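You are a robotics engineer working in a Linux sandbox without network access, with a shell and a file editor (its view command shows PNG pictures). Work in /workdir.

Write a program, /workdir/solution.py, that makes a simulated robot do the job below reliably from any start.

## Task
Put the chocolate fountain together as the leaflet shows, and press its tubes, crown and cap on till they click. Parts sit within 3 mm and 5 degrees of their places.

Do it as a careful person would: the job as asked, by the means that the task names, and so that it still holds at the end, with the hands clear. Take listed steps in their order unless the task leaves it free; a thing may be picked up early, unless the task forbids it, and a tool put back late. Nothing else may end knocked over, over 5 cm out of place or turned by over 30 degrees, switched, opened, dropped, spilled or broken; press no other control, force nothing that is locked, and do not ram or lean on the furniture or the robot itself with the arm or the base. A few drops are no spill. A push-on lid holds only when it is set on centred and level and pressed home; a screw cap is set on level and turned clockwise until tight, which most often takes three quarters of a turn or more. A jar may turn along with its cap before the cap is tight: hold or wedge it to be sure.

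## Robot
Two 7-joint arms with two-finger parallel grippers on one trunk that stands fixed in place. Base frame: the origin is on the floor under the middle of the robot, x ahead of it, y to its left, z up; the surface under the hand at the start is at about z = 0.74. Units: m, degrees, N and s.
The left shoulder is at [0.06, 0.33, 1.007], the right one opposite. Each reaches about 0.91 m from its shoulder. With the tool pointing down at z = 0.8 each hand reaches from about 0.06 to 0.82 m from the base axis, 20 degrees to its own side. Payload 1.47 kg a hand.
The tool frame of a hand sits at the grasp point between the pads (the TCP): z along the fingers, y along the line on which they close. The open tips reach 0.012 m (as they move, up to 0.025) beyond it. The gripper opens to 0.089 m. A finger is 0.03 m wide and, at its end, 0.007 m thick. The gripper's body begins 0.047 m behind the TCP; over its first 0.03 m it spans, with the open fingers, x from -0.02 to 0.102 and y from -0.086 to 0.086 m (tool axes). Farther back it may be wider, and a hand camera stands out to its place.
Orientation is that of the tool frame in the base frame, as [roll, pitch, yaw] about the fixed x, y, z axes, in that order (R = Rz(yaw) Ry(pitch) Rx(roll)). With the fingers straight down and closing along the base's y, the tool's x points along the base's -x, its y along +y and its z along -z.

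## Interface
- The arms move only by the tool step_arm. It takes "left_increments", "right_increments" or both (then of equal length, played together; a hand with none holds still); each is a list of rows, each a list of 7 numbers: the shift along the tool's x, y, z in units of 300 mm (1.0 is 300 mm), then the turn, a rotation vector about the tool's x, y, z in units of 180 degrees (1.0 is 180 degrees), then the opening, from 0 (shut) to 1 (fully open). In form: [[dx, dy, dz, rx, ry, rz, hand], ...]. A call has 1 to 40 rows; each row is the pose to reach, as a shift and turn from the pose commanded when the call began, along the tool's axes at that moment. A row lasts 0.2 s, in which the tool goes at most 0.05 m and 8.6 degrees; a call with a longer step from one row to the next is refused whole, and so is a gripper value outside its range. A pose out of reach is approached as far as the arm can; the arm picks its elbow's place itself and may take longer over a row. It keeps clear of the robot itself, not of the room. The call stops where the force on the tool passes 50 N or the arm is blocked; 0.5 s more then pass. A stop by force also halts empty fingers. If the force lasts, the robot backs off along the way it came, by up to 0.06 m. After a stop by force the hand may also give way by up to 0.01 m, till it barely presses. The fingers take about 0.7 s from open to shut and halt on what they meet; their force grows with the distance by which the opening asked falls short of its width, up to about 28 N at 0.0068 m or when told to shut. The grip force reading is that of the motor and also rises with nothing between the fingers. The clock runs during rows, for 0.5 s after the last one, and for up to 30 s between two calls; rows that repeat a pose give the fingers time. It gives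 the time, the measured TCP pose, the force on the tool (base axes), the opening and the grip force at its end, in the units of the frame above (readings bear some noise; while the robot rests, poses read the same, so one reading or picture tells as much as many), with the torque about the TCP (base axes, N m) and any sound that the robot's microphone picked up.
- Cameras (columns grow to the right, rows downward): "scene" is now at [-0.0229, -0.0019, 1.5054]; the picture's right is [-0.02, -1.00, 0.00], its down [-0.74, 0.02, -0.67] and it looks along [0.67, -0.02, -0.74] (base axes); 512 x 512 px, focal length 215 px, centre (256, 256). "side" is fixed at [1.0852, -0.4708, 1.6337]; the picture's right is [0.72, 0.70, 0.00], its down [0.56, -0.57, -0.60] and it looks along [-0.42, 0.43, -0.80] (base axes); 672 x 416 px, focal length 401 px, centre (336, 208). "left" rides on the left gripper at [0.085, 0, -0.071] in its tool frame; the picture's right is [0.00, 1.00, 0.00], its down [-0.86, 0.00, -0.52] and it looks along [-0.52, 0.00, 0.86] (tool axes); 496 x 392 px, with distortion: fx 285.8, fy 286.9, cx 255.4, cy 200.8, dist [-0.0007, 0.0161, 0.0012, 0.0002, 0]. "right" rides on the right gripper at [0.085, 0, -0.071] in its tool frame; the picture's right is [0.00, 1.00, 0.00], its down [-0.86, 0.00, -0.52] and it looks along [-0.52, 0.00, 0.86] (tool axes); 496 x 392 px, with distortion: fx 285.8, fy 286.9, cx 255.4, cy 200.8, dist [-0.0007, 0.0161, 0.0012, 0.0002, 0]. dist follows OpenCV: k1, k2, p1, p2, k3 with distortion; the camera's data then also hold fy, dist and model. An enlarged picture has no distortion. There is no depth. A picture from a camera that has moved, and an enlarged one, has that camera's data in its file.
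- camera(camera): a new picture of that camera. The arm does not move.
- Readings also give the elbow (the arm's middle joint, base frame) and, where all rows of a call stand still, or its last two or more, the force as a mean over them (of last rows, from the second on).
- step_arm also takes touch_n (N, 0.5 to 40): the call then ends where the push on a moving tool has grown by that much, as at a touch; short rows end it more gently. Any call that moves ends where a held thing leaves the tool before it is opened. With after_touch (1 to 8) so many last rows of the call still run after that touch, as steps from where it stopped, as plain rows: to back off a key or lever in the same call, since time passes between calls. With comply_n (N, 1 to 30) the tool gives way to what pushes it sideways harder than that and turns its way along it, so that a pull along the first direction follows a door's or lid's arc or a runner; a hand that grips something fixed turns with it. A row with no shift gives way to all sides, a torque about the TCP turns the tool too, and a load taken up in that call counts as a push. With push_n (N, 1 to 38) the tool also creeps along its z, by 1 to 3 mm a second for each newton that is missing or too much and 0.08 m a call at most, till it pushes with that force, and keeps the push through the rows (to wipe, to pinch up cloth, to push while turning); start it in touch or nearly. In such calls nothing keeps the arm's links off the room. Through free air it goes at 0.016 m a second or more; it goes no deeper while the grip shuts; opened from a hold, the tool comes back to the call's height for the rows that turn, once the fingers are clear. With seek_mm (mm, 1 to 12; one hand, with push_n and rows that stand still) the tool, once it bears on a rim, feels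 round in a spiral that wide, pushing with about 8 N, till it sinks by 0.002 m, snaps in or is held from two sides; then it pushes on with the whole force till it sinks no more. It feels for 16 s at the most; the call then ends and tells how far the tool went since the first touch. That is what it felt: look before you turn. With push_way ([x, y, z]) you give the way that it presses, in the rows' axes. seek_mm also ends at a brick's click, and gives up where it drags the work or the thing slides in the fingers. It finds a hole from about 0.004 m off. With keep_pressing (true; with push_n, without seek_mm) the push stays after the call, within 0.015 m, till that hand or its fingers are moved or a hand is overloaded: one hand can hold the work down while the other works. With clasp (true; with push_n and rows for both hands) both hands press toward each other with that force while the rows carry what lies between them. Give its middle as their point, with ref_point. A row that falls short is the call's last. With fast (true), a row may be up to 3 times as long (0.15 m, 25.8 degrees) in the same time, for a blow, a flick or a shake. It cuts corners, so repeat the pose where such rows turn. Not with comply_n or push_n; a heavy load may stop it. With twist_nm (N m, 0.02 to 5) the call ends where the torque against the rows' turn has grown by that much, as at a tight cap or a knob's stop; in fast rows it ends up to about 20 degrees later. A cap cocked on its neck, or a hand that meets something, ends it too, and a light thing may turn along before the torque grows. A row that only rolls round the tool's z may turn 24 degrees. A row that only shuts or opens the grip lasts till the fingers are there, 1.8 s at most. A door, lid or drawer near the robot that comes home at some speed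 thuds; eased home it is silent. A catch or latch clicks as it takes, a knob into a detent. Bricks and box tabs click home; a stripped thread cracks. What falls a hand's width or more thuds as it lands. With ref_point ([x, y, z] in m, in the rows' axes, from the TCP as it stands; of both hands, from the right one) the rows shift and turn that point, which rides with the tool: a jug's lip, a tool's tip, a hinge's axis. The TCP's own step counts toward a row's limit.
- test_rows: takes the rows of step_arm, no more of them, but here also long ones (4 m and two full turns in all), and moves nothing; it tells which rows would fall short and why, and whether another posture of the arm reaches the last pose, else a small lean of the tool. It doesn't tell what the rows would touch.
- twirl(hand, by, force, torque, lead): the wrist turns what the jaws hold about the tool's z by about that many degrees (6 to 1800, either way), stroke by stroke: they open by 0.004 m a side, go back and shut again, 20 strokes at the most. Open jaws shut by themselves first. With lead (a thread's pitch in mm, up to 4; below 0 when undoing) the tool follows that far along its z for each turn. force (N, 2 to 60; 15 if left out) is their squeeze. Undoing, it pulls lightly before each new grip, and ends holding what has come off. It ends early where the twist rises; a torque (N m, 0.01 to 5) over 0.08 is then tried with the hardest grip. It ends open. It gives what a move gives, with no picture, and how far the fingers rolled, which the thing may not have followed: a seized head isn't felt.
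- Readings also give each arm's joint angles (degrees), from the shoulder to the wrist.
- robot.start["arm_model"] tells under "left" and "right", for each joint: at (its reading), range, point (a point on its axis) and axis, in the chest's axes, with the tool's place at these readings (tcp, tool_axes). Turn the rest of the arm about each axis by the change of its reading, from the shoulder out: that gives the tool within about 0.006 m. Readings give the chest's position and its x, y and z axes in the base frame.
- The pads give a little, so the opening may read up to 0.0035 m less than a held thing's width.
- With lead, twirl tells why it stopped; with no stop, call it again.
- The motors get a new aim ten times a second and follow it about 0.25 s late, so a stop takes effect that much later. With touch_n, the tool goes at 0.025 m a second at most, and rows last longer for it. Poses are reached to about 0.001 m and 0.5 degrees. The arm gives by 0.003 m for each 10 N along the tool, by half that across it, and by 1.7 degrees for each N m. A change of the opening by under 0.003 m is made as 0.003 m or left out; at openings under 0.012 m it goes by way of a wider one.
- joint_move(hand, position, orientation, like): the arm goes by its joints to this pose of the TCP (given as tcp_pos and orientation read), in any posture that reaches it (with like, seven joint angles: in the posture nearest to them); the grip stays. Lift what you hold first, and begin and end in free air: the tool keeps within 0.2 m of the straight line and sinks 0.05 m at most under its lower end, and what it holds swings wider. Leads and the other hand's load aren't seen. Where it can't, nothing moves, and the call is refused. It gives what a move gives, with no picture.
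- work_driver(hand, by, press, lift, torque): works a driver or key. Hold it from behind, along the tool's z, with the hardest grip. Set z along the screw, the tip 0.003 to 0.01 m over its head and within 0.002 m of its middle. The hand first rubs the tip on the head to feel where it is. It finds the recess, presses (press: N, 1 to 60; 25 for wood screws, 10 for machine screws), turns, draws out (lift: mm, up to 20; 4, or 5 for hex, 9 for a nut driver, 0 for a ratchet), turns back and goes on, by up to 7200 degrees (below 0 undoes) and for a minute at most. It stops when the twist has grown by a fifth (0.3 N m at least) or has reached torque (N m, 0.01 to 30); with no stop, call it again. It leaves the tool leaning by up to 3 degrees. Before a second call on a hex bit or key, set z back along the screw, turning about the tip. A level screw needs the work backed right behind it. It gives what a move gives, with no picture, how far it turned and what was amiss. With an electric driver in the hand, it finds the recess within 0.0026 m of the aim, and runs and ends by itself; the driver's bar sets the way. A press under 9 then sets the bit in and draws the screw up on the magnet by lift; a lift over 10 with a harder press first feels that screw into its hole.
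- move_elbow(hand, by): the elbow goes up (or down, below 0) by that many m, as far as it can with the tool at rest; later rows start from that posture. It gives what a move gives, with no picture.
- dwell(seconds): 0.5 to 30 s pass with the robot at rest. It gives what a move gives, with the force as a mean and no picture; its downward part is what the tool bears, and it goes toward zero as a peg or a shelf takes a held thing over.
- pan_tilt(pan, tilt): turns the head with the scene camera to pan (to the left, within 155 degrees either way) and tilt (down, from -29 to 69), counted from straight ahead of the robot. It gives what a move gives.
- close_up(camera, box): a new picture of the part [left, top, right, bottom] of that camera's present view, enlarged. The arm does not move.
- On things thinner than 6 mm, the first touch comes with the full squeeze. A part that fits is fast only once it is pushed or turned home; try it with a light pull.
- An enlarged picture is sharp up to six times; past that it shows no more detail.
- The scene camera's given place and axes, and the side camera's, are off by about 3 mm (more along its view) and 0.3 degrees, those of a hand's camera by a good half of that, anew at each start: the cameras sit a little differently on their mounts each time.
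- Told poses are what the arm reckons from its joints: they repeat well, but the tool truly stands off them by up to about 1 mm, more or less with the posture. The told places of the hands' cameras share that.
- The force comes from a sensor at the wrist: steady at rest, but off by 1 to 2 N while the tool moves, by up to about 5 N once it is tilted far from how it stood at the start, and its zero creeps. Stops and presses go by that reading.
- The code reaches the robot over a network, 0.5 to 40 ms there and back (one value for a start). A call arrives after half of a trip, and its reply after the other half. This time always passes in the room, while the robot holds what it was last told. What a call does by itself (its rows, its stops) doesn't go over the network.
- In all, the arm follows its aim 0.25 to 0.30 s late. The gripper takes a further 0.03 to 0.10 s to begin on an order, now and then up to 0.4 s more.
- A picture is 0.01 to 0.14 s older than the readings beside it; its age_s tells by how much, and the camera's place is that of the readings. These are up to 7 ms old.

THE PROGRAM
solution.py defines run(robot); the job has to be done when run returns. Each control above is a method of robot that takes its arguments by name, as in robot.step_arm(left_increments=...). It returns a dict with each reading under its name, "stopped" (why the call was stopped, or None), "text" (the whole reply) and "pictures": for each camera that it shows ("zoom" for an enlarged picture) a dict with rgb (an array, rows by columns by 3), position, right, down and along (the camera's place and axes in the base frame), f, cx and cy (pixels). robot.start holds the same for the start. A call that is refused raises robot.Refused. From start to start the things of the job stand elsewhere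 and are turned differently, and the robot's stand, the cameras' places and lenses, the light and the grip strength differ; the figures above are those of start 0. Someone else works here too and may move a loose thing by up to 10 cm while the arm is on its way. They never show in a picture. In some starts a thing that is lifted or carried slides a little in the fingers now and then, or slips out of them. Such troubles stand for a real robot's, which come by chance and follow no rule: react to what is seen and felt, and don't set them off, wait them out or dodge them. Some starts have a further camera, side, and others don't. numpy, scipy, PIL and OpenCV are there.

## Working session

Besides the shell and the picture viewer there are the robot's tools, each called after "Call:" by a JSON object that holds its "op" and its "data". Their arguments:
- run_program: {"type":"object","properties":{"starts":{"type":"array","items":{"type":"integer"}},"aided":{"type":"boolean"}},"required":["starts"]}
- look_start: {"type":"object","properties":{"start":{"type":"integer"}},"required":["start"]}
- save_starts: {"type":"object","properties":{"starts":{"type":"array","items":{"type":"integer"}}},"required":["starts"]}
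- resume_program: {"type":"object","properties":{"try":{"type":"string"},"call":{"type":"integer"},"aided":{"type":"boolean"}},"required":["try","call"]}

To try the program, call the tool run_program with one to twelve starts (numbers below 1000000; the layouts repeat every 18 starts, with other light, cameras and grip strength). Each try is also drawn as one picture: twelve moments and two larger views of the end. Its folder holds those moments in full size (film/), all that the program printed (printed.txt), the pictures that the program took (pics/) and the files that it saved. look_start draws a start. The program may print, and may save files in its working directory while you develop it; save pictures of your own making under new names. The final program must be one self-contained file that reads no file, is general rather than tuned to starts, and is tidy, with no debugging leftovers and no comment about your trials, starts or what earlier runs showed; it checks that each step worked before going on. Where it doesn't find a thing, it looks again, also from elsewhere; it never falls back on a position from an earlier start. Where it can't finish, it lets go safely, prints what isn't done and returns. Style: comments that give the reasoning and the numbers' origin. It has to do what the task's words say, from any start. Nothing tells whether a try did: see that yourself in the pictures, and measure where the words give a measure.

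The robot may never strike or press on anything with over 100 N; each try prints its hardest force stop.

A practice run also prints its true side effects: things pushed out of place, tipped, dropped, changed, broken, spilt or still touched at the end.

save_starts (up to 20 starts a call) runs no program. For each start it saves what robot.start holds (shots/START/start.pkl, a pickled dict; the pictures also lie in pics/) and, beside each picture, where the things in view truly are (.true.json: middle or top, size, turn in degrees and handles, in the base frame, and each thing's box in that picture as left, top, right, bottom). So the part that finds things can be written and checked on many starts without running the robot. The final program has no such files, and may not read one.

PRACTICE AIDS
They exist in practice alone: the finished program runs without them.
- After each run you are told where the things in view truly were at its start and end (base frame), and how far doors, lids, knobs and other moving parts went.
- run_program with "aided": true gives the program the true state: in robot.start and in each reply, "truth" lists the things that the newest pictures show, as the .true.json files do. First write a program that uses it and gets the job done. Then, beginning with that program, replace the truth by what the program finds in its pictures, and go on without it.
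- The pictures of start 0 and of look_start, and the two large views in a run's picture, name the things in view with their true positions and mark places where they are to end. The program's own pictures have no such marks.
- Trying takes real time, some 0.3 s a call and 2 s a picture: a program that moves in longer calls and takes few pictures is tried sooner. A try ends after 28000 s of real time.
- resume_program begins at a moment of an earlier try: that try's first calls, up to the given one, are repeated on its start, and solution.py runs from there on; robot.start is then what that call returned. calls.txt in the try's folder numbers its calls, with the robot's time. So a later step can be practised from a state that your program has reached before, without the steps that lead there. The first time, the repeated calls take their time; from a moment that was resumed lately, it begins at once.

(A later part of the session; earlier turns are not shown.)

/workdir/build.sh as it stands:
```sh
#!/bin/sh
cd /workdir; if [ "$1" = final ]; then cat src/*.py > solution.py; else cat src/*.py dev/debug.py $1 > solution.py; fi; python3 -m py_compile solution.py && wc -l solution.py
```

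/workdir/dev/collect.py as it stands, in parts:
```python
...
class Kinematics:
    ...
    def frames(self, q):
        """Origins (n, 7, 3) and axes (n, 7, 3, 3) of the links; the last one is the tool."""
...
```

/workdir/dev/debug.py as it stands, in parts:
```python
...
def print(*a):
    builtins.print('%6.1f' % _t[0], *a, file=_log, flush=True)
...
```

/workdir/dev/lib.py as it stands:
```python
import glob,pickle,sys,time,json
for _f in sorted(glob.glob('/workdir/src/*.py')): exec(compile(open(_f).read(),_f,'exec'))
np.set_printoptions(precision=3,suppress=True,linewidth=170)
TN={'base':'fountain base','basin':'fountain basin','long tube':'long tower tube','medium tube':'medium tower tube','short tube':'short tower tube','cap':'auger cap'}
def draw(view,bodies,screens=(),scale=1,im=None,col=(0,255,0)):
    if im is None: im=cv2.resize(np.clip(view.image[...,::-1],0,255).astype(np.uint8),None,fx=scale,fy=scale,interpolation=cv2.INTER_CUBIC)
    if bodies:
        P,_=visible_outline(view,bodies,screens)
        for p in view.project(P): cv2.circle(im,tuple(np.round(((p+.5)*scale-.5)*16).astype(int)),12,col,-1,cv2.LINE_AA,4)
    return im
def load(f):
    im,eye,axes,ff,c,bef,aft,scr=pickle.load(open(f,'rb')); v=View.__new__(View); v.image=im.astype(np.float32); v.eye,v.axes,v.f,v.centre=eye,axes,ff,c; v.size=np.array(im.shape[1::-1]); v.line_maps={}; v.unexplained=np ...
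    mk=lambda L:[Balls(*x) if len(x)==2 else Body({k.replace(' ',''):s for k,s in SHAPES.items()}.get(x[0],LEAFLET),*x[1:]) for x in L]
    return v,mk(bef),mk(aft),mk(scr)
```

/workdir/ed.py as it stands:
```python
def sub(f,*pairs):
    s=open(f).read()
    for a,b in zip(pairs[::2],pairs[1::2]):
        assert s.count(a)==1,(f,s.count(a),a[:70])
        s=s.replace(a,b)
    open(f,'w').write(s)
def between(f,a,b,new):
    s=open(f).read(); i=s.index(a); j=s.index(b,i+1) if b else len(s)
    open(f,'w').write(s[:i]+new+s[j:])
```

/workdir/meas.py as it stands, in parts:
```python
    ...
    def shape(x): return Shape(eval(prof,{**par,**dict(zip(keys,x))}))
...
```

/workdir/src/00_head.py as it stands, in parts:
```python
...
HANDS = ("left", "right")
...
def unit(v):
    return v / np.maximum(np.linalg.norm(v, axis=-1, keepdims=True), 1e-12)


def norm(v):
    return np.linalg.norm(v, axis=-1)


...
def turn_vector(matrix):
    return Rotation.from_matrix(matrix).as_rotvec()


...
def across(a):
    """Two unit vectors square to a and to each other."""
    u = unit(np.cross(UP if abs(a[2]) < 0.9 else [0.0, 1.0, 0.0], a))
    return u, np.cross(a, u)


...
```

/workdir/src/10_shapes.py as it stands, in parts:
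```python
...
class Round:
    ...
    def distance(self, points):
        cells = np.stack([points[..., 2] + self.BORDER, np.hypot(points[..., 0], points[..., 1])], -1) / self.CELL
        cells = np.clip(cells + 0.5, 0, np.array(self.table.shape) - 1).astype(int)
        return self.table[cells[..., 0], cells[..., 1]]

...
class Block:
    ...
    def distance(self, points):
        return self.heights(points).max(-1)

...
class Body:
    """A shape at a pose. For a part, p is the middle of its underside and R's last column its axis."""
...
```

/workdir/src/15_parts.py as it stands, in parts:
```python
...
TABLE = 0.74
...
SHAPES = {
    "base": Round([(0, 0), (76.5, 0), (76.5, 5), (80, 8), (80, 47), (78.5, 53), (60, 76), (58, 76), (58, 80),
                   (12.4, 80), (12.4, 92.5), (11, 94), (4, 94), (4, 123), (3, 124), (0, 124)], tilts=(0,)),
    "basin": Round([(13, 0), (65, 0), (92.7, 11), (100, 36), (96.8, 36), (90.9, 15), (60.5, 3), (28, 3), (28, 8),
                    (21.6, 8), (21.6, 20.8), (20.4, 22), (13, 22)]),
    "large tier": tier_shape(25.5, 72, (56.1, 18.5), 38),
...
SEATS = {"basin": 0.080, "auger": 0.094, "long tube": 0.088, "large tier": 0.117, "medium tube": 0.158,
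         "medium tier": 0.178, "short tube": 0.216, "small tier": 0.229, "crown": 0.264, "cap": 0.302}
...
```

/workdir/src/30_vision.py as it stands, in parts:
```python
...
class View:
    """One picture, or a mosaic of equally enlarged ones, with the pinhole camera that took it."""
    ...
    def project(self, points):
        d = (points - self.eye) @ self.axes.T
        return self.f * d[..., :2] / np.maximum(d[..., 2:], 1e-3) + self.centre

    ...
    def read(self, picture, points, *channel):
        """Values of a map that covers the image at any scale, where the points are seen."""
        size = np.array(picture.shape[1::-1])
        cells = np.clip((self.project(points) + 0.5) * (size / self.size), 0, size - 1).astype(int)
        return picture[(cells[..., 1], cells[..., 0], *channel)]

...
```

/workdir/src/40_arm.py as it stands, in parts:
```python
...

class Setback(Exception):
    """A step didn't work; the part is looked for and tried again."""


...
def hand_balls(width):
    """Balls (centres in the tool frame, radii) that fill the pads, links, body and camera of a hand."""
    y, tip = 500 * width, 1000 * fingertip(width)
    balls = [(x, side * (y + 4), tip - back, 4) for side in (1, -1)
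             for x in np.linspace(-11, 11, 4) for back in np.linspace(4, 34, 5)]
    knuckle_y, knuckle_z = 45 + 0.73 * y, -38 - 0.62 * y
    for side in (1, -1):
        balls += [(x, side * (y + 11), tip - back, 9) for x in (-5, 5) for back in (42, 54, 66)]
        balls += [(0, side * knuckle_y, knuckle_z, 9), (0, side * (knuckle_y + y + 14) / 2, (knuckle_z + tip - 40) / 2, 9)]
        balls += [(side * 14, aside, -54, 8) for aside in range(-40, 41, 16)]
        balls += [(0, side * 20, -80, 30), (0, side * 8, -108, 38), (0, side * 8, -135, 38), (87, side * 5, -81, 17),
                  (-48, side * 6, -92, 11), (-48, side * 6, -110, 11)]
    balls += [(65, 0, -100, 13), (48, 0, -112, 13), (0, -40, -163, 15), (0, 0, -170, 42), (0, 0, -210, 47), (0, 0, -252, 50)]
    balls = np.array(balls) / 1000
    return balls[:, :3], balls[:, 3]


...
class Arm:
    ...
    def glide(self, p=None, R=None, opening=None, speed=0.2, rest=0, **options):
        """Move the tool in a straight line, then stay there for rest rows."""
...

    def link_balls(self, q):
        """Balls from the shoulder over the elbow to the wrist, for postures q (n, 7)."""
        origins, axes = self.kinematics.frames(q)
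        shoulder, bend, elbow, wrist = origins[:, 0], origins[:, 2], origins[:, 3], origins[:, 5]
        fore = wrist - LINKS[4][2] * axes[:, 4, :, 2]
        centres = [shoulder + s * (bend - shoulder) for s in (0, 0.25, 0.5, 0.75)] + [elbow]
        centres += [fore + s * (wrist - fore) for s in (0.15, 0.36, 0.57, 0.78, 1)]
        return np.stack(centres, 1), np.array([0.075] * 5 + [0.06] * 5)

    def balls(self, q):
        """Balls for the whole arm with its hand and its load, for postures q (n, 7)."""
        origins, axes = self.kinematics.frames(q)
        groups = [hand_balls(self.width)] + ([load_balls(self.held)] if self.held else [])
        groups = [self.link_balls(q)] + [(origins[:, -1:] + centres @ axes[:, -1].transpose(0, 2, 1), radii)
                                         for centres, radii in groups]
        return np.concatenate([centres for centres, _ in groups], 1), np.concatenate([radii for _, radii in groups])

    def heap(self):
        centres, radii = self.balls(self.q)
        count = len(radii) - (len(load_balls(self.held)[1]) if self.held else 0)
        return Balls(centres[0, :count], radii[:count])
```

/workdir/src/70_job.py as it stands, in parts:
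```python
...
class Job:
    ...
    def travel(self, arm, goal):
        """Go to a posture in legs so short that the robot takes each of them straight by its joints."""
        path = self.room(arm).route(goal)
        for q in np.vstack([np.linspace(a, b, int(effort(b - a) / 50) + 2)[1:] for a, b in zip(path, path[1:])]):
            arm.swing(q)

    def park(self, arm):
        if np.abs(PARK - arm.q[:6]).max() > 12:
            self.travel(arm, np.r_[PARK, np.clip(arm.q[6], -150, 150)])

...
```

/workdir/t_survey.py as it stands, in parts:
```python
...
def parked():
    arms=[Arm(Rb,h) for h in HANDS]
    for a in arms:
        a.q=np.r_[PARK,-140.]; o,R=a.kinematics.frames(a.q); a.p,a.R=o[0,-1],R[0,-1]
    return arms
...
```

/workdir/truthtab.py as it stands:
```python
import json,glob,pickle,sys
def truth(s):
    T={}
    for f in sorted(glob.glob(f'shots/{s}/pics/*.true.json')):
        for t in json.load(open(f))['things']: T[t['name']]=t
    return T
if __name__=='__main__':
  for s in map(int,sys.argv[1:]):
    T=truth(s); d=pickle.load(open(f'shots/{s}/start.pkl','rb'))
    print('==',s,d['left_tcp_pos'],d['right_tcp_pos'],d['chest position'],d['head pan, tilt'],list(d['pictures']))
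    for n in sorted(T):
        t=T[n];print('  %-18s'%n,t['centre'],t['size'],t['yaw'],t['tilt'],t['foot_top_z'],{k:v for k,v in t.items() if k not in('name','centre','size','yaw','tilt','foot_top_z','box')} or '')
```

Call:
{"op": "run_program", "data": {"starts": [7,0,3,4]}}

```text
start 7: the program ran to its end; ended at 510 s after 353 calls; force stops 0; side effects: none; picture: runs/016_start7/film.png
truly, at the start (base frame, m): fountain base middle [0.422, 0.047, 0.802], turned 89.0 degrees; fountain basin middle [0.537, 0.282, 0.758], turned 83.0 degrees; auger middle [0.598, -0.125, 0.873], turned -127.0 degrees; large tier middle [0.347, -0.244, 0.759], turned 176.0 degrees; medium tier middle [0.437, -0.436, 0.757], turned -114.0 degrees; small tier middle [0.762, -0.094, 0.756], turned 68.0 degrees; long tower tube middle [0.613, 0.055, 0.768], turned 154.0 degrees; medium tower tube middle [0.719, 0.173, 0.766], turned 7.0 degrees; short tower tube middle [0.738, 0.378, 0.762], turned 59.0 degrees; crown middle [0.712, -0.406, 0.756], turned -69.0 degrees; auger cap middle [0.507, -0.099, 0.749], turned 16.0 degrees; auger stand middle [0.598, -0.125, 0.766], turned -127.0 degrees
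truly, at the end (base frame, m): fountain base middle [0.422, 0.047, 0.802], turned 89.0 degrees; fountain basin middle [0.422, 0.048, 0.838], turned 33.0 degrees; auger middle [0.422, 0.047, 0.944], turned -98.0 degrees; large tier middle [0.422, 0.048, 0.877], turned 176.0 degrees; medium tier middle [0.422, 0.047, 0.937], turned 166.0 degrees; small tier middle [0.422, 0.048, 0.986], turned 128.0 degrees; long tower tube middle [0.422, 0.048, 0.87], turned -109.0 degrees; medium tower tube middle [0.422, 0.048, 0.934], turned 80.0 degrees; short tower tube middle [0.422, 0.048, 0.987], turned 88.0 degrees; crown middle [0.422, 0.048, 1.021], turned -8.0 degrees; auger cap middle [0.422, 0.047, 1.053], turned -100.0 degrees
t 510 cpu 60 clicks 5 #92 !! REFUSED joint_move [-12 62 71 66 41 31 -95] it found no way there; nothing m

start 0: the program ran to its end; ended at 500 s after 324 calls; force stops 0; side effects: none; picture: runs/016_start0/film.png
truly, at the start (base frame, m): fountain base middle [0.497, 0.004, 0.802], turned 86.0 degrees; fountain basin middle [0.547, 0.324, 0.758], turned 26.0 degrees; auger middle [0.776, -0.171, 0.873], turned -127.0 degrees; large tier middle [0.606, -0.182, 0.759], turned -95.0 degrees; medium tier middle [0.449, -0.391, 0.757], turned 136.0 degrees; small tier middle [0.675, -0.34, 0.756], turned -98.0 degrees; long tower tube middle [0.781, 0.412, 0.768], turned 42.0 degrees; medium tower tube middle [0.676, 0.068, 0.766], turned 179.0 degrees; short tower tube middle [0.728, 0.183, 0.762], turned 151.0 degrees; crown middle [0.779, -0.407, 0.756], turned -84.0 degrees; auger cap middle [0.459, -0.106, 0.749], turned 175.0 degrees
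truly, at the end (base frame, m): fountain base middle [0.497, 0.004, 0.802], turned 86.0 degrees; fountain basin middle [0.497, 0.005, 0.838], turned -4.0 degrees; auger middle [0.497, 0.004, 0.944], turned 173.0 degrees; large tier middle [0.497, 0.004, 0.877], turned -56.0 degrees; medium tier middle [0.498, 0.004, 0.937], turned 162.0 degrees; small tier middle [0.497, 0.004, 0.986], turned -52.0 degrees; long tower tube middle [0.497, 0.005, 0.87], turned 80.0 degrees; medium tower tube middle [0.497, 0.005, 0.934], turned 64.0 degrees; short tower tube middle [0.497, 0.005, 0.987], turned 50.0 degrees; crown middle [0.497, 0.005, 1.021], turned -23.0 degrees; auger cap middle [0.459, -0.106, 0.749], turned 175.0 degrees
t 489 cpu 72 clicks 4 #88 !! REFUSED joint_move [-43 26 79 87 19 77 100] it found no way there; nothing m; !! pick there is no way to take hold of the cap; !! pick there is no way to take hold of the cap; !! pick there is no way to take hold of the cap

start 3: the program ran to its end; ended at 61 s after 51 calls; force stops 0; side effects: none; picture: runs/016_start3/film.png
truly, at the start (base frame, m): fountain base middle [0.615, -0.019, 0.802], turned -92.0 degrees; fountain basin middle [0.556, 0.32, 0.758], turned 134.0 degrees; auger middle [0.708, -0.184, 0.873], turned -84.0 degrees; large tier middle [0.575, -0.2, 0.759], turned -90.0 degrees; medium tier middle [0.662, -0.432, 0.757], turned 95.0 degrees; small tier middle [0.805, -0.302, 0.756], turned 8.0 degrees; long tower tube middle [0.832, -0.109, 0.768], turned -59.0 degrees; medium tower tube middle [0.765, 0.226, 0.766], turned -118.0 degrees; short tower tube middle [0.746, 0.374, 0.762], turned 97.0 degrees; crown middle [0.431, -0.2, 0.756], turned 58.0 degrees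; auger cap middle [0.689, 0.112, 0.749], turned 140.0 degrees; auger stand middle [0.708, -0.184, 0.766], turned -84.0 degrees
truly, at the end (base frame, m): fountain base middle [0.615, -0.019, 0.802], turned -92.0 degrees; fountain basin middle [0.556, 0.32, 0.758], turned 134.0 degrees; auger middle [0.708, -0.184, 0.873], turned -84.0 degrees; large tier middle [0.575, -0.2, 0.759], turned -90.0 degrees; medium tier middle [0.662, -0.432, 0.757], turned 95.0 degrees; small tier middle [0.805, -0.302, 0.756], turned 8.0 degrees; long tower tube middle [0.832, -0.109, 0.768], turned -59.0 degrees; medium tower tube middle [0.765, 0.226, 0.766], turned -118.0 degrees; short tower tube middle [0.746, 0.374, 0.762], turned 97.0 degrees; crown middle [0.431, -0.2, 0.756], turned 58.0 degrees; auger cap middle [0.689, 0.112, 0.749], turned 140.0 degrees
t 53 cpu 43 clicks 0 !! pick there is no way to take hold of the cap; !! pick there is no way to take hold of the cap; !! pick there is no way to take hold of the cap

start 4: the program ran to its end; ended at 121 s after 97 calls; force stops 0; side effects: none; picture: runs/016_start4/film.png
truly, at the start (base frame, m): fountain base middle [0.578, 0.032, 0.802], turned -87.0 degrees; fountain basin middle [0.494, 0.346, 0.758], turned 161.0 degrees; auger middle [0.702, -0.122, 0.873], turned -113.0 degrees; large tier middle [0.475, -0.172, 0.759], turned -107.0 degrees; medium tier middle [0.592, -0.362, 0.757], turned 86.0 degrees; small tier middle [0.851, -0.094, 0.756], turned 98.0 degrees; long tower tube middle [0.735, 0.233, 0.768], turned 84.0 degrees; medium tower tube middle [0.802, 0.059, 0.766], turned -44.0 degrees; short tower tube middle [0.673, 0.316, 0.762], turned -131.0 degrees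; crown middle [0.623, -0.503, 0.756], turned 21.0 degrees; auger cap middle [0.433, 0.077, 0.749], turned 148.0 degrees; auger stand middle [0.702, -0.122, 0.766], turned -113.0 degrees
truly, at the end (base frame, m): fountain base middle [0.578, 0.032, 0.802], turned -87.0 degrees; fountain basin middle [0.578, 0.032, 0.838], turned 132.0 degrees; auger middle [0.702, -0.122, 0.873], turned -113.0 degrees; large tier middle [0.475, -0.172, 0.759], turned -107.0 degrees; medium tier middle [0.592, -0.362, 0.757], turned 86.0 degrees; small tier middle [0.851, -0.094, 0.756], turned 98.0 degrees; long tower tube middle [0.735, 0.233, 0.768], turned 84.0 degrees; medium tower tube middle [0.802, 0.059, 0.766], turned -44.0 degrees; short tower tube middle [0.673, 0.316, 0.762], turned -131.0 degrees; crown middle [0.623, -0.503, 0.756], turned 21.0 degrees; auger cap middle [0.433, 0.077, 0.749], turned 148.0 degrees
t 121 cpu 44 clicks 0 !! pick the auger isn't where it was; !! pick the auger isn't where it was; !! pick the auger isn't where it was
```

```bash
cd /workdir && cat > t_drift.py <<'E'
import sys; args=sys.argv[1:]; sys.argv=['x']
exec(open('t_survey.py').read().split("if __name__")[0])
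arms=dict(zip(HANDS,parked()))
def calls(f):
    o=[]; h=open(f,'rb')
    while True:
        try: o.append(pickle.load(h))
        except EOFError: return o
D=[]
for f in sorted(glob.glob('runs/*/calls.pkl')):
    last={}
    for n,name,h,k,q,p,o,st in calls(f):
        if name=='step_arm' and h in last: D.append((f[5:-10],n,h,np.array(last[h]),np.array(q),k))
        last[h]=q
def jac(K,q):
    o,R=K.frames(q); o,R=o[0],R[0]; z=R[:,:,2]*K.sign[:,None]
    return np.vstack([np.cross(z,o[-1]-o).T,z.T]),o[-1],R[-1]
def follow(K,q,p,R,W=np.ones(7)):
    q=q.copy()
    for s in [*1/np.arange(12,0,-1),1,1]:
        J,p0,R0=jac(K,q); q+=np.degrees(W*(np.linalg.pinv(J*W)@np.r_[p-p0,turn_vector(R@R0.T)]))*s
    return q
if __name__=='__main__':
  rows=[]
  for f,n,h,q0,q1,k in D:
    K=arms[h].kinematics; _,p,R=jac(K,q1); _,p0,_=jac(K,q0); q=follow(K,q0,p,R)
    e=norm(K.frames(q)[0][0,3]-K.frames(q1)[0][0,3])*1000
    rows.append((e,norm(p-p0)*1000,len(k[h+'_increments']),f,n,h[0],q0.round(),(q1-q).round(1),'touch_n' in k))
  E=np.array([r[:3] for r in rows])
  for lo,hi in ((0,1),(1,5),(5,30),(30,70),(70,110),(110,400)):
    m=(E[:,1]>=lo)&(E[:,1]<hi); print(lo,hi,m.sum(),np.percentile(E[m,0],[50,90,100]).round(1))
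  for r in sorted(rows,key=lambda r:-r[0])[:14]: print('%.0f %.0f'%r[:2],*r[2:])
E
python3 t_drift.py
```

```text
0 1 101 [0.  0.2 0.7]
1 5 61 [0.1 0.4 0.8]
5 30 127 [0.2 0.7 4.5]
30 70 5 [0.6 1.5 1.8]
70 110 68 [0.9 2.2 3.9]
110 400 9 [0.2 2.  2.4]
4 13 1 016_start0 235 r [-10.  34.  12.  85.  -7.  62.  84.] [-1.8  0.2  2.4 -0.  -1.5  0.1  0.9] True
4 12 1 016_start0 142 l [  7.  57.  23.  65. -17.  60.  28.] [-1.1  0.5  2.  -0.1 -2.1  0.3  0.9] True
4 8 1 016_start0 41 l [  13.   21.   26.  108.  -11.   55. -146.] [ 2.1 -0.4 -2.3  0.   1.1 -0.1 -0.8] True
4 79 7 016_start7 152 l [ 44.  43. -31. 114.  -5.  -6.  39.] [-1.2 -0.4  0.8 -0.1 -3.6  0.1  2.9] False
3 80 7 016_start7 31 l [-108.  -53.  108.  121.   63.   58. -135.] [-0.1  0.7  0.4  0.1 -0.6 -0.6  0.4] False
3 82 3 016_start0 212 l [-32.  37.  54.  93.  58.  90.  67.] [-0.7  0.5  1.   0.1 -0.7 -0.5  0.3] True
3 21 4 016_start0 67 r [ 70.  24. -22. 100. -33.  69. -65.] [-1.3 -0.2  1.5 -0.1 -0.7  0.3  0.4] False
3 83 3 016_start7 222 l [-48.  38.  69. 103.  49.  96.  67.] [ 0.4 -0.5 -0.6 -0.1  0.5  0.4 -0.3] True
2 179 5 016_start7 131 r [-26.  56. 110.  87. 141. -58. -20.] [ 0.   0.5  0.4  0.2 -1.  -0.4  0.9] True
2 101 6 016_start7 238 l [-41.  46.  59. 106.  42.  90.  56.] [ 0.4 -0.4 -0.7 -0.1  0.5  0.3 -0.4] False
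2 100 6 016_start7 115 r [-39.  71.  91. 116. 136. -26. -33.] [ 0.1  0.5  0.4  0.1 -0.9 -0.3  0.8] False
2 100 5 016_start7 203 r [-19.  34.  60.  98.  15.  74.  73.] [ 0.5 -0.5 -0.9 -0.   0.6  0.1 -0.4] False
2 92 5 016_start7 351 l [-54. -27.  73.  99.  26.  90.  57.] [ 0.2  0.5  0.3  0.  -0.5 -0.2  0.4] False
2 80 7 016_start0 118 r [-35.  45.  39. 107.  37.  46.  57.] [-0.6  0.3  0.7  0.1 -0.5 -0.2  0.3] False
```

```bash
cd /workdir && python3 - <<'E'
exec(open('t_drift.py').read().split("if __name__=='__main__':\n  rows")[0])
a=arms['left'];K=a.kinematics;q0=np.array([20,54,28,69,25,65,76.])
_,p,R=jac(K,q0)
B={n:Body(SHAPES[n],np.array([.418,.179,TABLE+SEATS[n]]),np.eye(3)) for n in list(SEATS)[:5]}
for q in (q0,follow(K,q0,np.array([.4515,-.2401,.8]),R)):
    c,r=a.link_balls(q); print(q,{n:(round((b.distance(c[0])-r).min()*1000),(b.distance(c[0])-r).argmin()) for n,b in B.items()}); print(c[0,4:])
E
grep -n "auger" runs/016_start4/log.txt | head -8 | cut -c1-120; grep -h "see_part auger\|see_load auger" runs/016*/log.txt | awk '{print $3,$6}' | tr '\n' ' '
```

```text
[20. 54. 28. 69. 25. 65. 76.] {'basin': (46, np.int64(4)), 'auger': (44, np.int64(0)), 'long tube': (62, np.int64(5)), 'large tier': (60, np.int64(5)), 'medium tube': (59, np.int64(0))}
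[[ 0.3    0.216  1.142]
 [ 0.375  0.179  1.181]
 [ 0.417  0.13   1.148]
 [ 0.459  0.081  1.115]
 [ 0.5    0.033  1.082]
 [ 0.544 -0.018  1.048]]
[26.051 59.383 28.341 70.296 25.457 55.629 76.141] {'basin': (46, np.int64(4)), 'auger': (44, np.int64(0)), 'long tube': (68, np.int64(5)), 'large tier': (63, np.int64(5)), 'medium tube': (59, np.int64(0))}
[[ 0.297  0.186  1.116]
 [ 0.371  0.138  1.146]
 [ 0.403  0.087  1.107]
 [ 0.435  0.036  1.068]
 [ 0.466 -0.016  1.029]
 [ 0.5   -0.069  0.988]]
45:  73.1 == pick auger
49:  77.1   v14 see_part auger share 0.36 n 145 shift [1.9 -0.5 0.0] turn 0.2
50:  77.1 !! SETBACK in pick the auger isn't where it was
61:  83.4   v0 survey auger share 0.44 n 185 shift [-0.1 0.1 0.2] turn 0.2
68:  83.4 == pick auger
74:  93.3   v16 see_part auger share 0.37 n 142 shift [-0.7 -1.5 0.0] turn 0.0
75:  93.3 !! SETBACK in pick the auger isn't where it was
86: 100.5   v0 survey auger share 0.46 n 185 shift [-0.1 -0.0 0.2] turn 0.1
see_part 0.46 see_load 0.51 see_load 0.54 see_load 0.53 see_load 0.58 see_load 0.49 see_load 0.48 see_part 0.36 see_part 0.37 see_part 0.34 see_part 0.49 see_load 0.54 see_load 0.63 see_load 0.57 see_load 0.57 see_load 0.61 see_load 0.65 see_load 0.54 see_load 0.57 see_load 0.56 see_load 0.61 see_load 0.54 see_load 0.52 
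```

```bash
cd /workdir && cat > dev/x3.py <<'E'

def _run(robot):
    job=Job(robot); out=[]
    for a in job.arms:
        a.glide(np.r_[a.p[:2], 1.15]); job.park(a)
    robot.pan_tilt(pan=20,tilt=40)
    for h,qs in ((0,([20,30,0,75,0,55,76],[20,45,30,70,25,55,76],[-30,60,90,90,0,0,0],[60,60,-90,90,90,0,0])),(1,([30,30,0,75,0,55,76],))):
        arm=job.arms[h]
        if h: robot.pan_tilt(pan=-20,tilt=40)
        for q in qs:
            job.travel(arm,np.array([20,10,0,85,0,55,76.])); job.travel(arm,np.array(q,float))
            out.append((h,arm.q,[robot.camera(camera=c)['pictures'][c] for c in ('scene','side')]))
        job.travel(arm,np.array([20,10,0,85,0,55,76.])); job.park(arm)
    pickle.dump(out,open('arm.pkl','wb'))
E
./build.sh dev/x3.py
cat > t_arm.py <<'E'
exec(open('t_drift.py').read().split("def calls")[0])
ims=[]
for h,q,pics in pickle.load(open(glob.glob('runs/*/arm.pkl')[0],'rb')):
    a=arms[HANDS[h]]; a.q=q; col=[]
    for p in pics:
        v=View([p]); H=a.heap(); big=H.radii>.025; c,r=H.centres[big],H.radii[big]
        S=4; im=cv2.resize(p['rgb'][...,::-1],None,fx=S,fy=S,interpolation=cv2.INTER_CUBIC); allp=[]
        for ci,ri in zip(c,r):
            u,w=across(unit(ci-v.eye)); t=np.linspace(0,6.28,40)[:,None]; P=((v.project(ci+ri*(np.cos(t)*u+np.sin(t)*w))+.5)*S).astype(np.int32); allp.append(P)
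            cv2.polylines(im,[P],True,(0,160,0),1,cv2.LINE_AA)
        P=np.vstack(allp); m=(P.min(0)+P.max(0))/2; s=(P.max(0)-P.min(0)).max()*1.1
        col.append(cv2.resize(cv2.getRectSubPix(im,(int(s),int(s)),tuple(m)),(400,400),interpolation=cv2.INTER_AREA))
    ims.append(np.vstack(col))
cv2.imwrite('pics/m.png',np.hstack(ims))
E
```

```text
1516 solution.py
```

Call:
{"op": "run_program", "data": {"starts": [0]}}

```text
start 0: the program ran to its end; ended at 60 s after 46 calls; force stops 0; side effects: none; picture: runs/017_start0/film.png
truly, at the start (base frame, m): fountain base middle [0.497, 0.004, 0.802], turned 86.0 degrees; fountain basin middle [0.547, 0.324, 0.758], turned 26.0 degrees; auger middle [0.776, -0.171, 0.873], turned -127.0 degrees; large tier middle [0.606, -0.182, 0.759], turned -95.0 degrees; medium tier middle [0.449, -0.391, 0.757], turned 136.0 degrees; small tier middle [0.675, -0.34, 0.756], turned -98.0 degrees; long tower tube middle [0.781, 0.412, 0.768], turned 42.0 degrees; medium tower tube middle [0.676, 0.068, 0.766], turned 179.0 degrees; short tower tube middle [0.728, 0.183, 0.762], turned 151.0 degrees; crown middle [0.779, -0.407, 0.756], turned -84.0 degrees; auger cap middle [0.459, -0.106, 0.749], turned 175.0 degrees
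truly, at the end (base frame, m): fountain base middle [0.497, 0.004, 0.802], turned 86.0 degrees; fountain basin middle [0.547, 0.324, 0.758], turned 26.0 degrees; auger middle [0.776, -0.171, 0.873], turned -127.0 degrees; large tier middle [0.606, -0.182, 0.759], turned -95.0 degrees; medium tier middle [0.449, -0.391, 0.757], turned 136.0 degrees; small tier middle [0.675, -0.34, 0.756], turned -98.0 degrees; long tower tube middle [0.781, 0.412, 0.768], turned 42.0 degrees; medium tower tube middle [0.676, 0.068, 0.766], turned 179.0 degrees; short tower tube middle [0.728, 0.183, 0.762], turned 151.0 degrees; crown middle [0.779, -0.407, 0.756], turned -84.0 degrees; auger cap middle [0.459, -0.106, 0.749], turned 175.0 degrees
t 60 cpu 0 clicks 0
```

```bash
cd /workdir && python3 t_arm.py
```

```text
(no output)
```

View /workdir/pics/m.png

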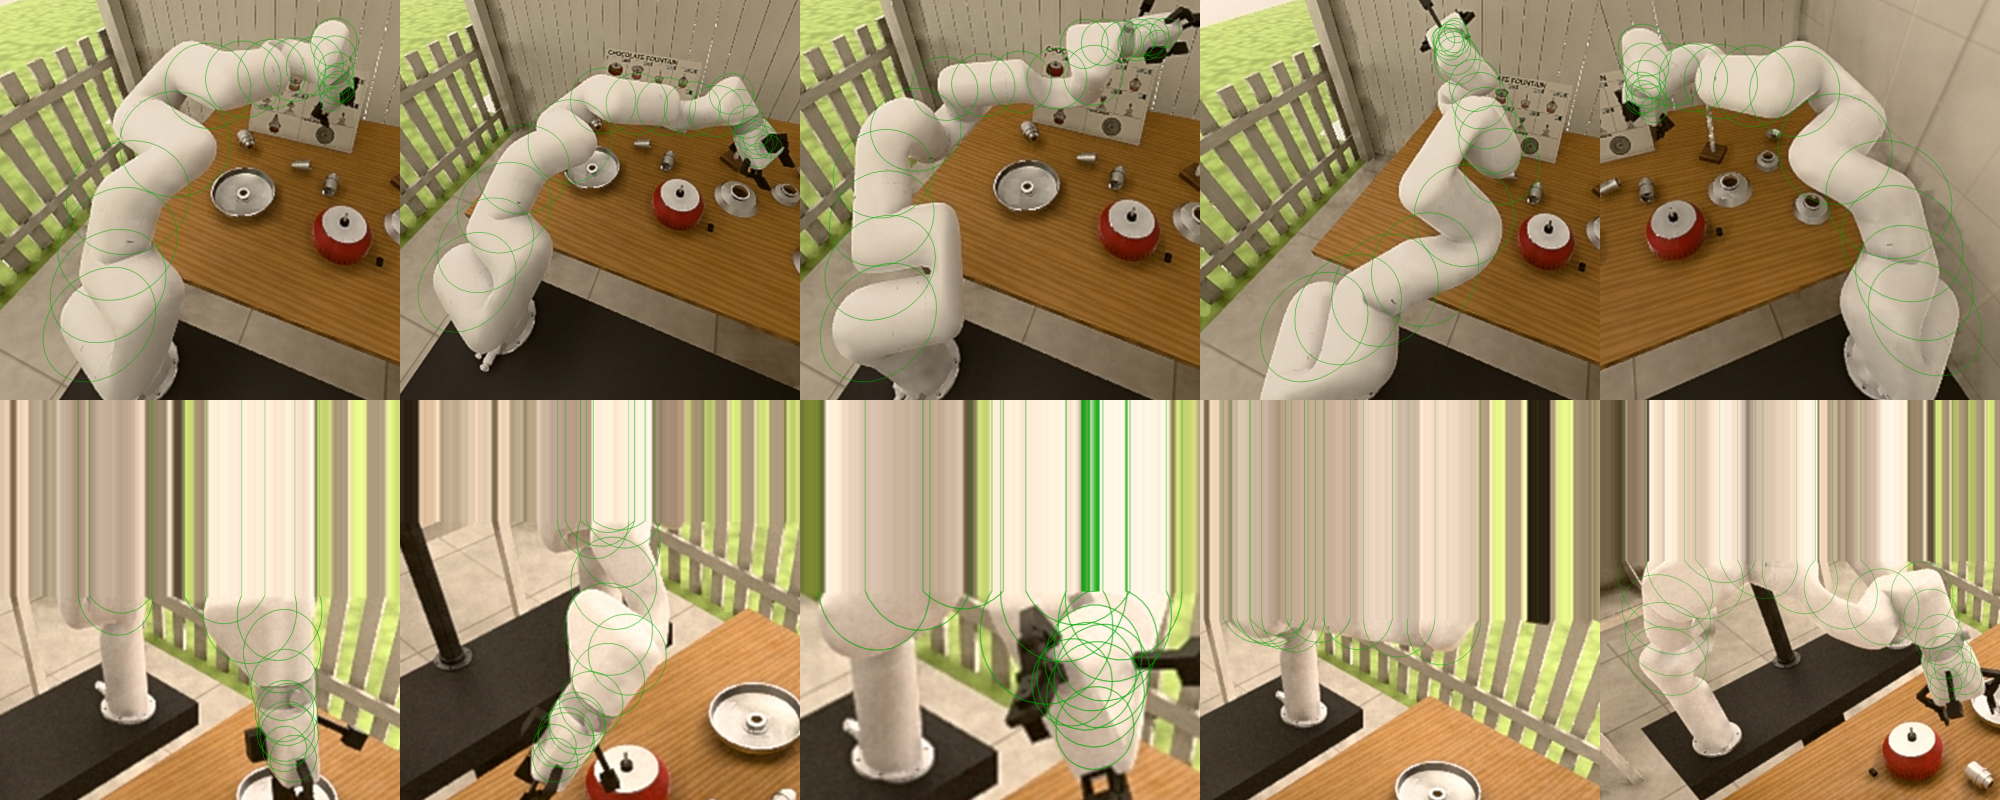

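```bash
cd /workdir && python3 - <<'E'
from ed import *
between('src/40_arm.py','    def link_balls(','    def balls(','''    def link_balls(self, q):
        """Balls from the shoulder over the elbow to the wrist, for postures q (n, 7)."""
        origins, axes = self.kinematics.frames(q)
        link, centres = LINK_BALLS[:, 0], LINK_BALLS[:, 1:4] / 1000
        # The right arm is the left one's mirror image; sideways is z and y by turns along the arm.
        centres[np.arange(len(link)), 1 + link % 2] *= -self.kinematics.sign[0]
        return origins[:, link] + np.einsum("nbij,bj->nbi", axes[:, link], centres), LINK_BALLS[:, 4] / 1000

''')
sub('src/40_arm.py','''

class Setback(''','''# Balls that cover the left arm in the head camera's pictures: link, place in its frame, radius (mm).
LINK_BALLS = np.array([
    (0, 0, 0, -170, 60), (0, 0, 0, -90, 65), (0, 0, 40, 0, 70), (0, 0, -40, 0, 70),
    (1, 0, 0, 65, 65), (1, 0, -70, 65, 65), (1, 0, -125, 65, 60), (1, 0, -105, 0, 62), (1, 0, -170, 5, 58),
    (2, 5, -10, -65, 58), (2, 45, -40, -5, 62),
    (3, 0, 0, 40, 60), (3, 38, -32, 42, 58), (3, 75, -65, 42, 56), (3, 65, -60, 0, 58), (3, 50, -105, 10, 52),
    (3, 77, -135, 5, 54),
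    (4, 0, 5, -150, 52), (4, 0, 25, -110, 55), (4, 0, 40, -55, 52), (4, 0, 40, 0, 52),
    (5, 0, 0, 5, 48), (5, 38, 0, 20, 48), (5, 72, 0, 35, 48), (5, 70, -5, 0, 48), (5, 70, 40, 10, 50)])


class Setback(''')
sub('src/40_arm.py',", (0, 0, -170, 42), (0, 0, -210, 47), (0, 0, -252, 50)]",", (0, 0, -170, 42)]")
s=open('t_arm.py').read()
s=s.replace("allp=[]","allp=[]; M=np.zeros(im.shape[:2],np.uint8)").replace("cv2.polylines(im,[P],True,(0,160,0),1,cv2.LINE_AA)","cv2.fillPoly(M,[P],1)").replace("        P=np.vstack(allp)","        cv2.drawContours(im,cv2.findContours(M,cv2.RETR_LIST,cv2.CHAIN_APPROX_NONE)[0],-1,(255,0,0),3)\n        P=np.vstack(allp)").replace("ims.append(np.vstack(col))","ims.append(np.vstack([col[0],col[1][150:]]))")
open('t_arm.py','w').write(s)
E
python3 t_arm.py
```

```text
(no output)
```

View /workdir/pics/m.png

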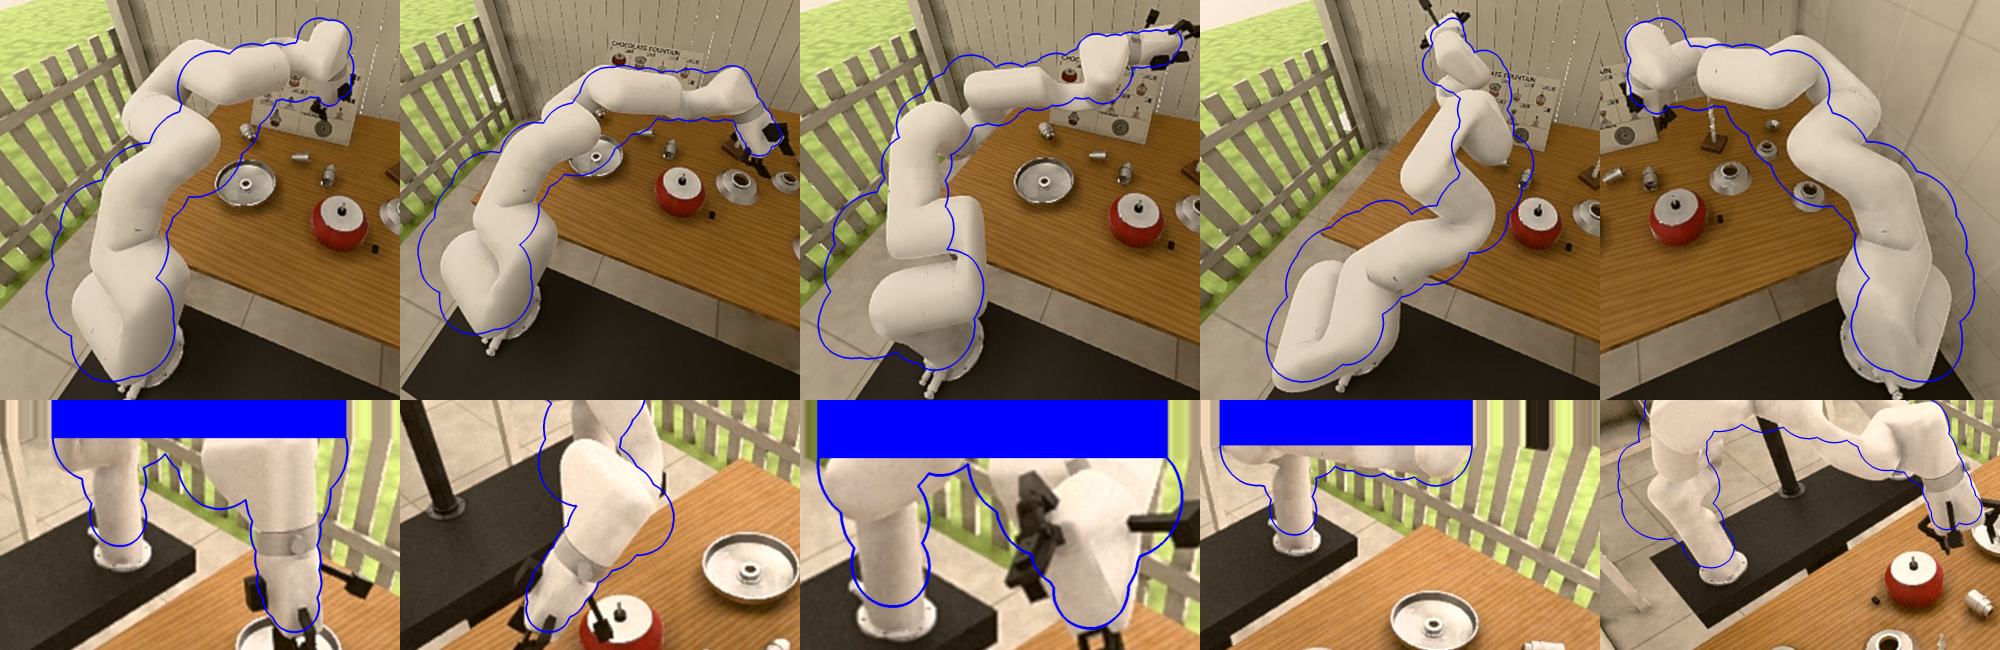

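```bash
cd /workdir && python3 - <<'E'
from ed import *
sub('src/40_arm.py',"*= -self.kinematics.sign[0]","*= self.kinematics.sign[0]","(2, 5, -10, -65, 58), (2, 45, -40, -5, 62)","(2, 5, 10, -65, 58), (2, 45, 35, -5, 60)","The right arm is the left one's","The left arm is the right one's","cover the left arm","cover the right arm")
E
python3 t_arm.py; python3 - <<'E'
exec(open('t_drift.py').read().split("if __name__=='__main__':\n  rows")[0])
a=arms['left'];K=a.kinematics;q0=np.array([20,54,28,69,25,65,76.])
_,p,R=jac(K,q0)
B={n:Body(SHAPES[n],np.array([.418,.179,TABLE+SEATS[n]]),np.eye(3)) for n in ['auger']}
for q in (q0,follow(K,q0,np.array([.4515,-.2401,.8]),R)):
    c,r=a.link_balls(q); print(q,{n:((b.distance(c[0])-r)*1000).round() for n,b in B.items()})
E
```

```text
[20. 54. 28. 69. 25. 65. 76.] {'auger': array([ 60.,  54.,  49.,  49.,  54.,  56.,  67.,  63.,  78.,  95., 103.,  75.,  53.,  50.,  63.,  32.,  47.,  63.,  71.,  69.,  67.,  74.,  75.,  76.,  72.,  69.])}
[26.051 59.383 28.341 70.296 25.457 55.629 76.141] {'auger': array([60., 54., 49., 49., 54., 55., 65., 62., 73., 85., 89., 51., 21., 15., 45., 32., 50., 73., 64., 67., 67., 71., 71., 71., 71., 69.])}
```

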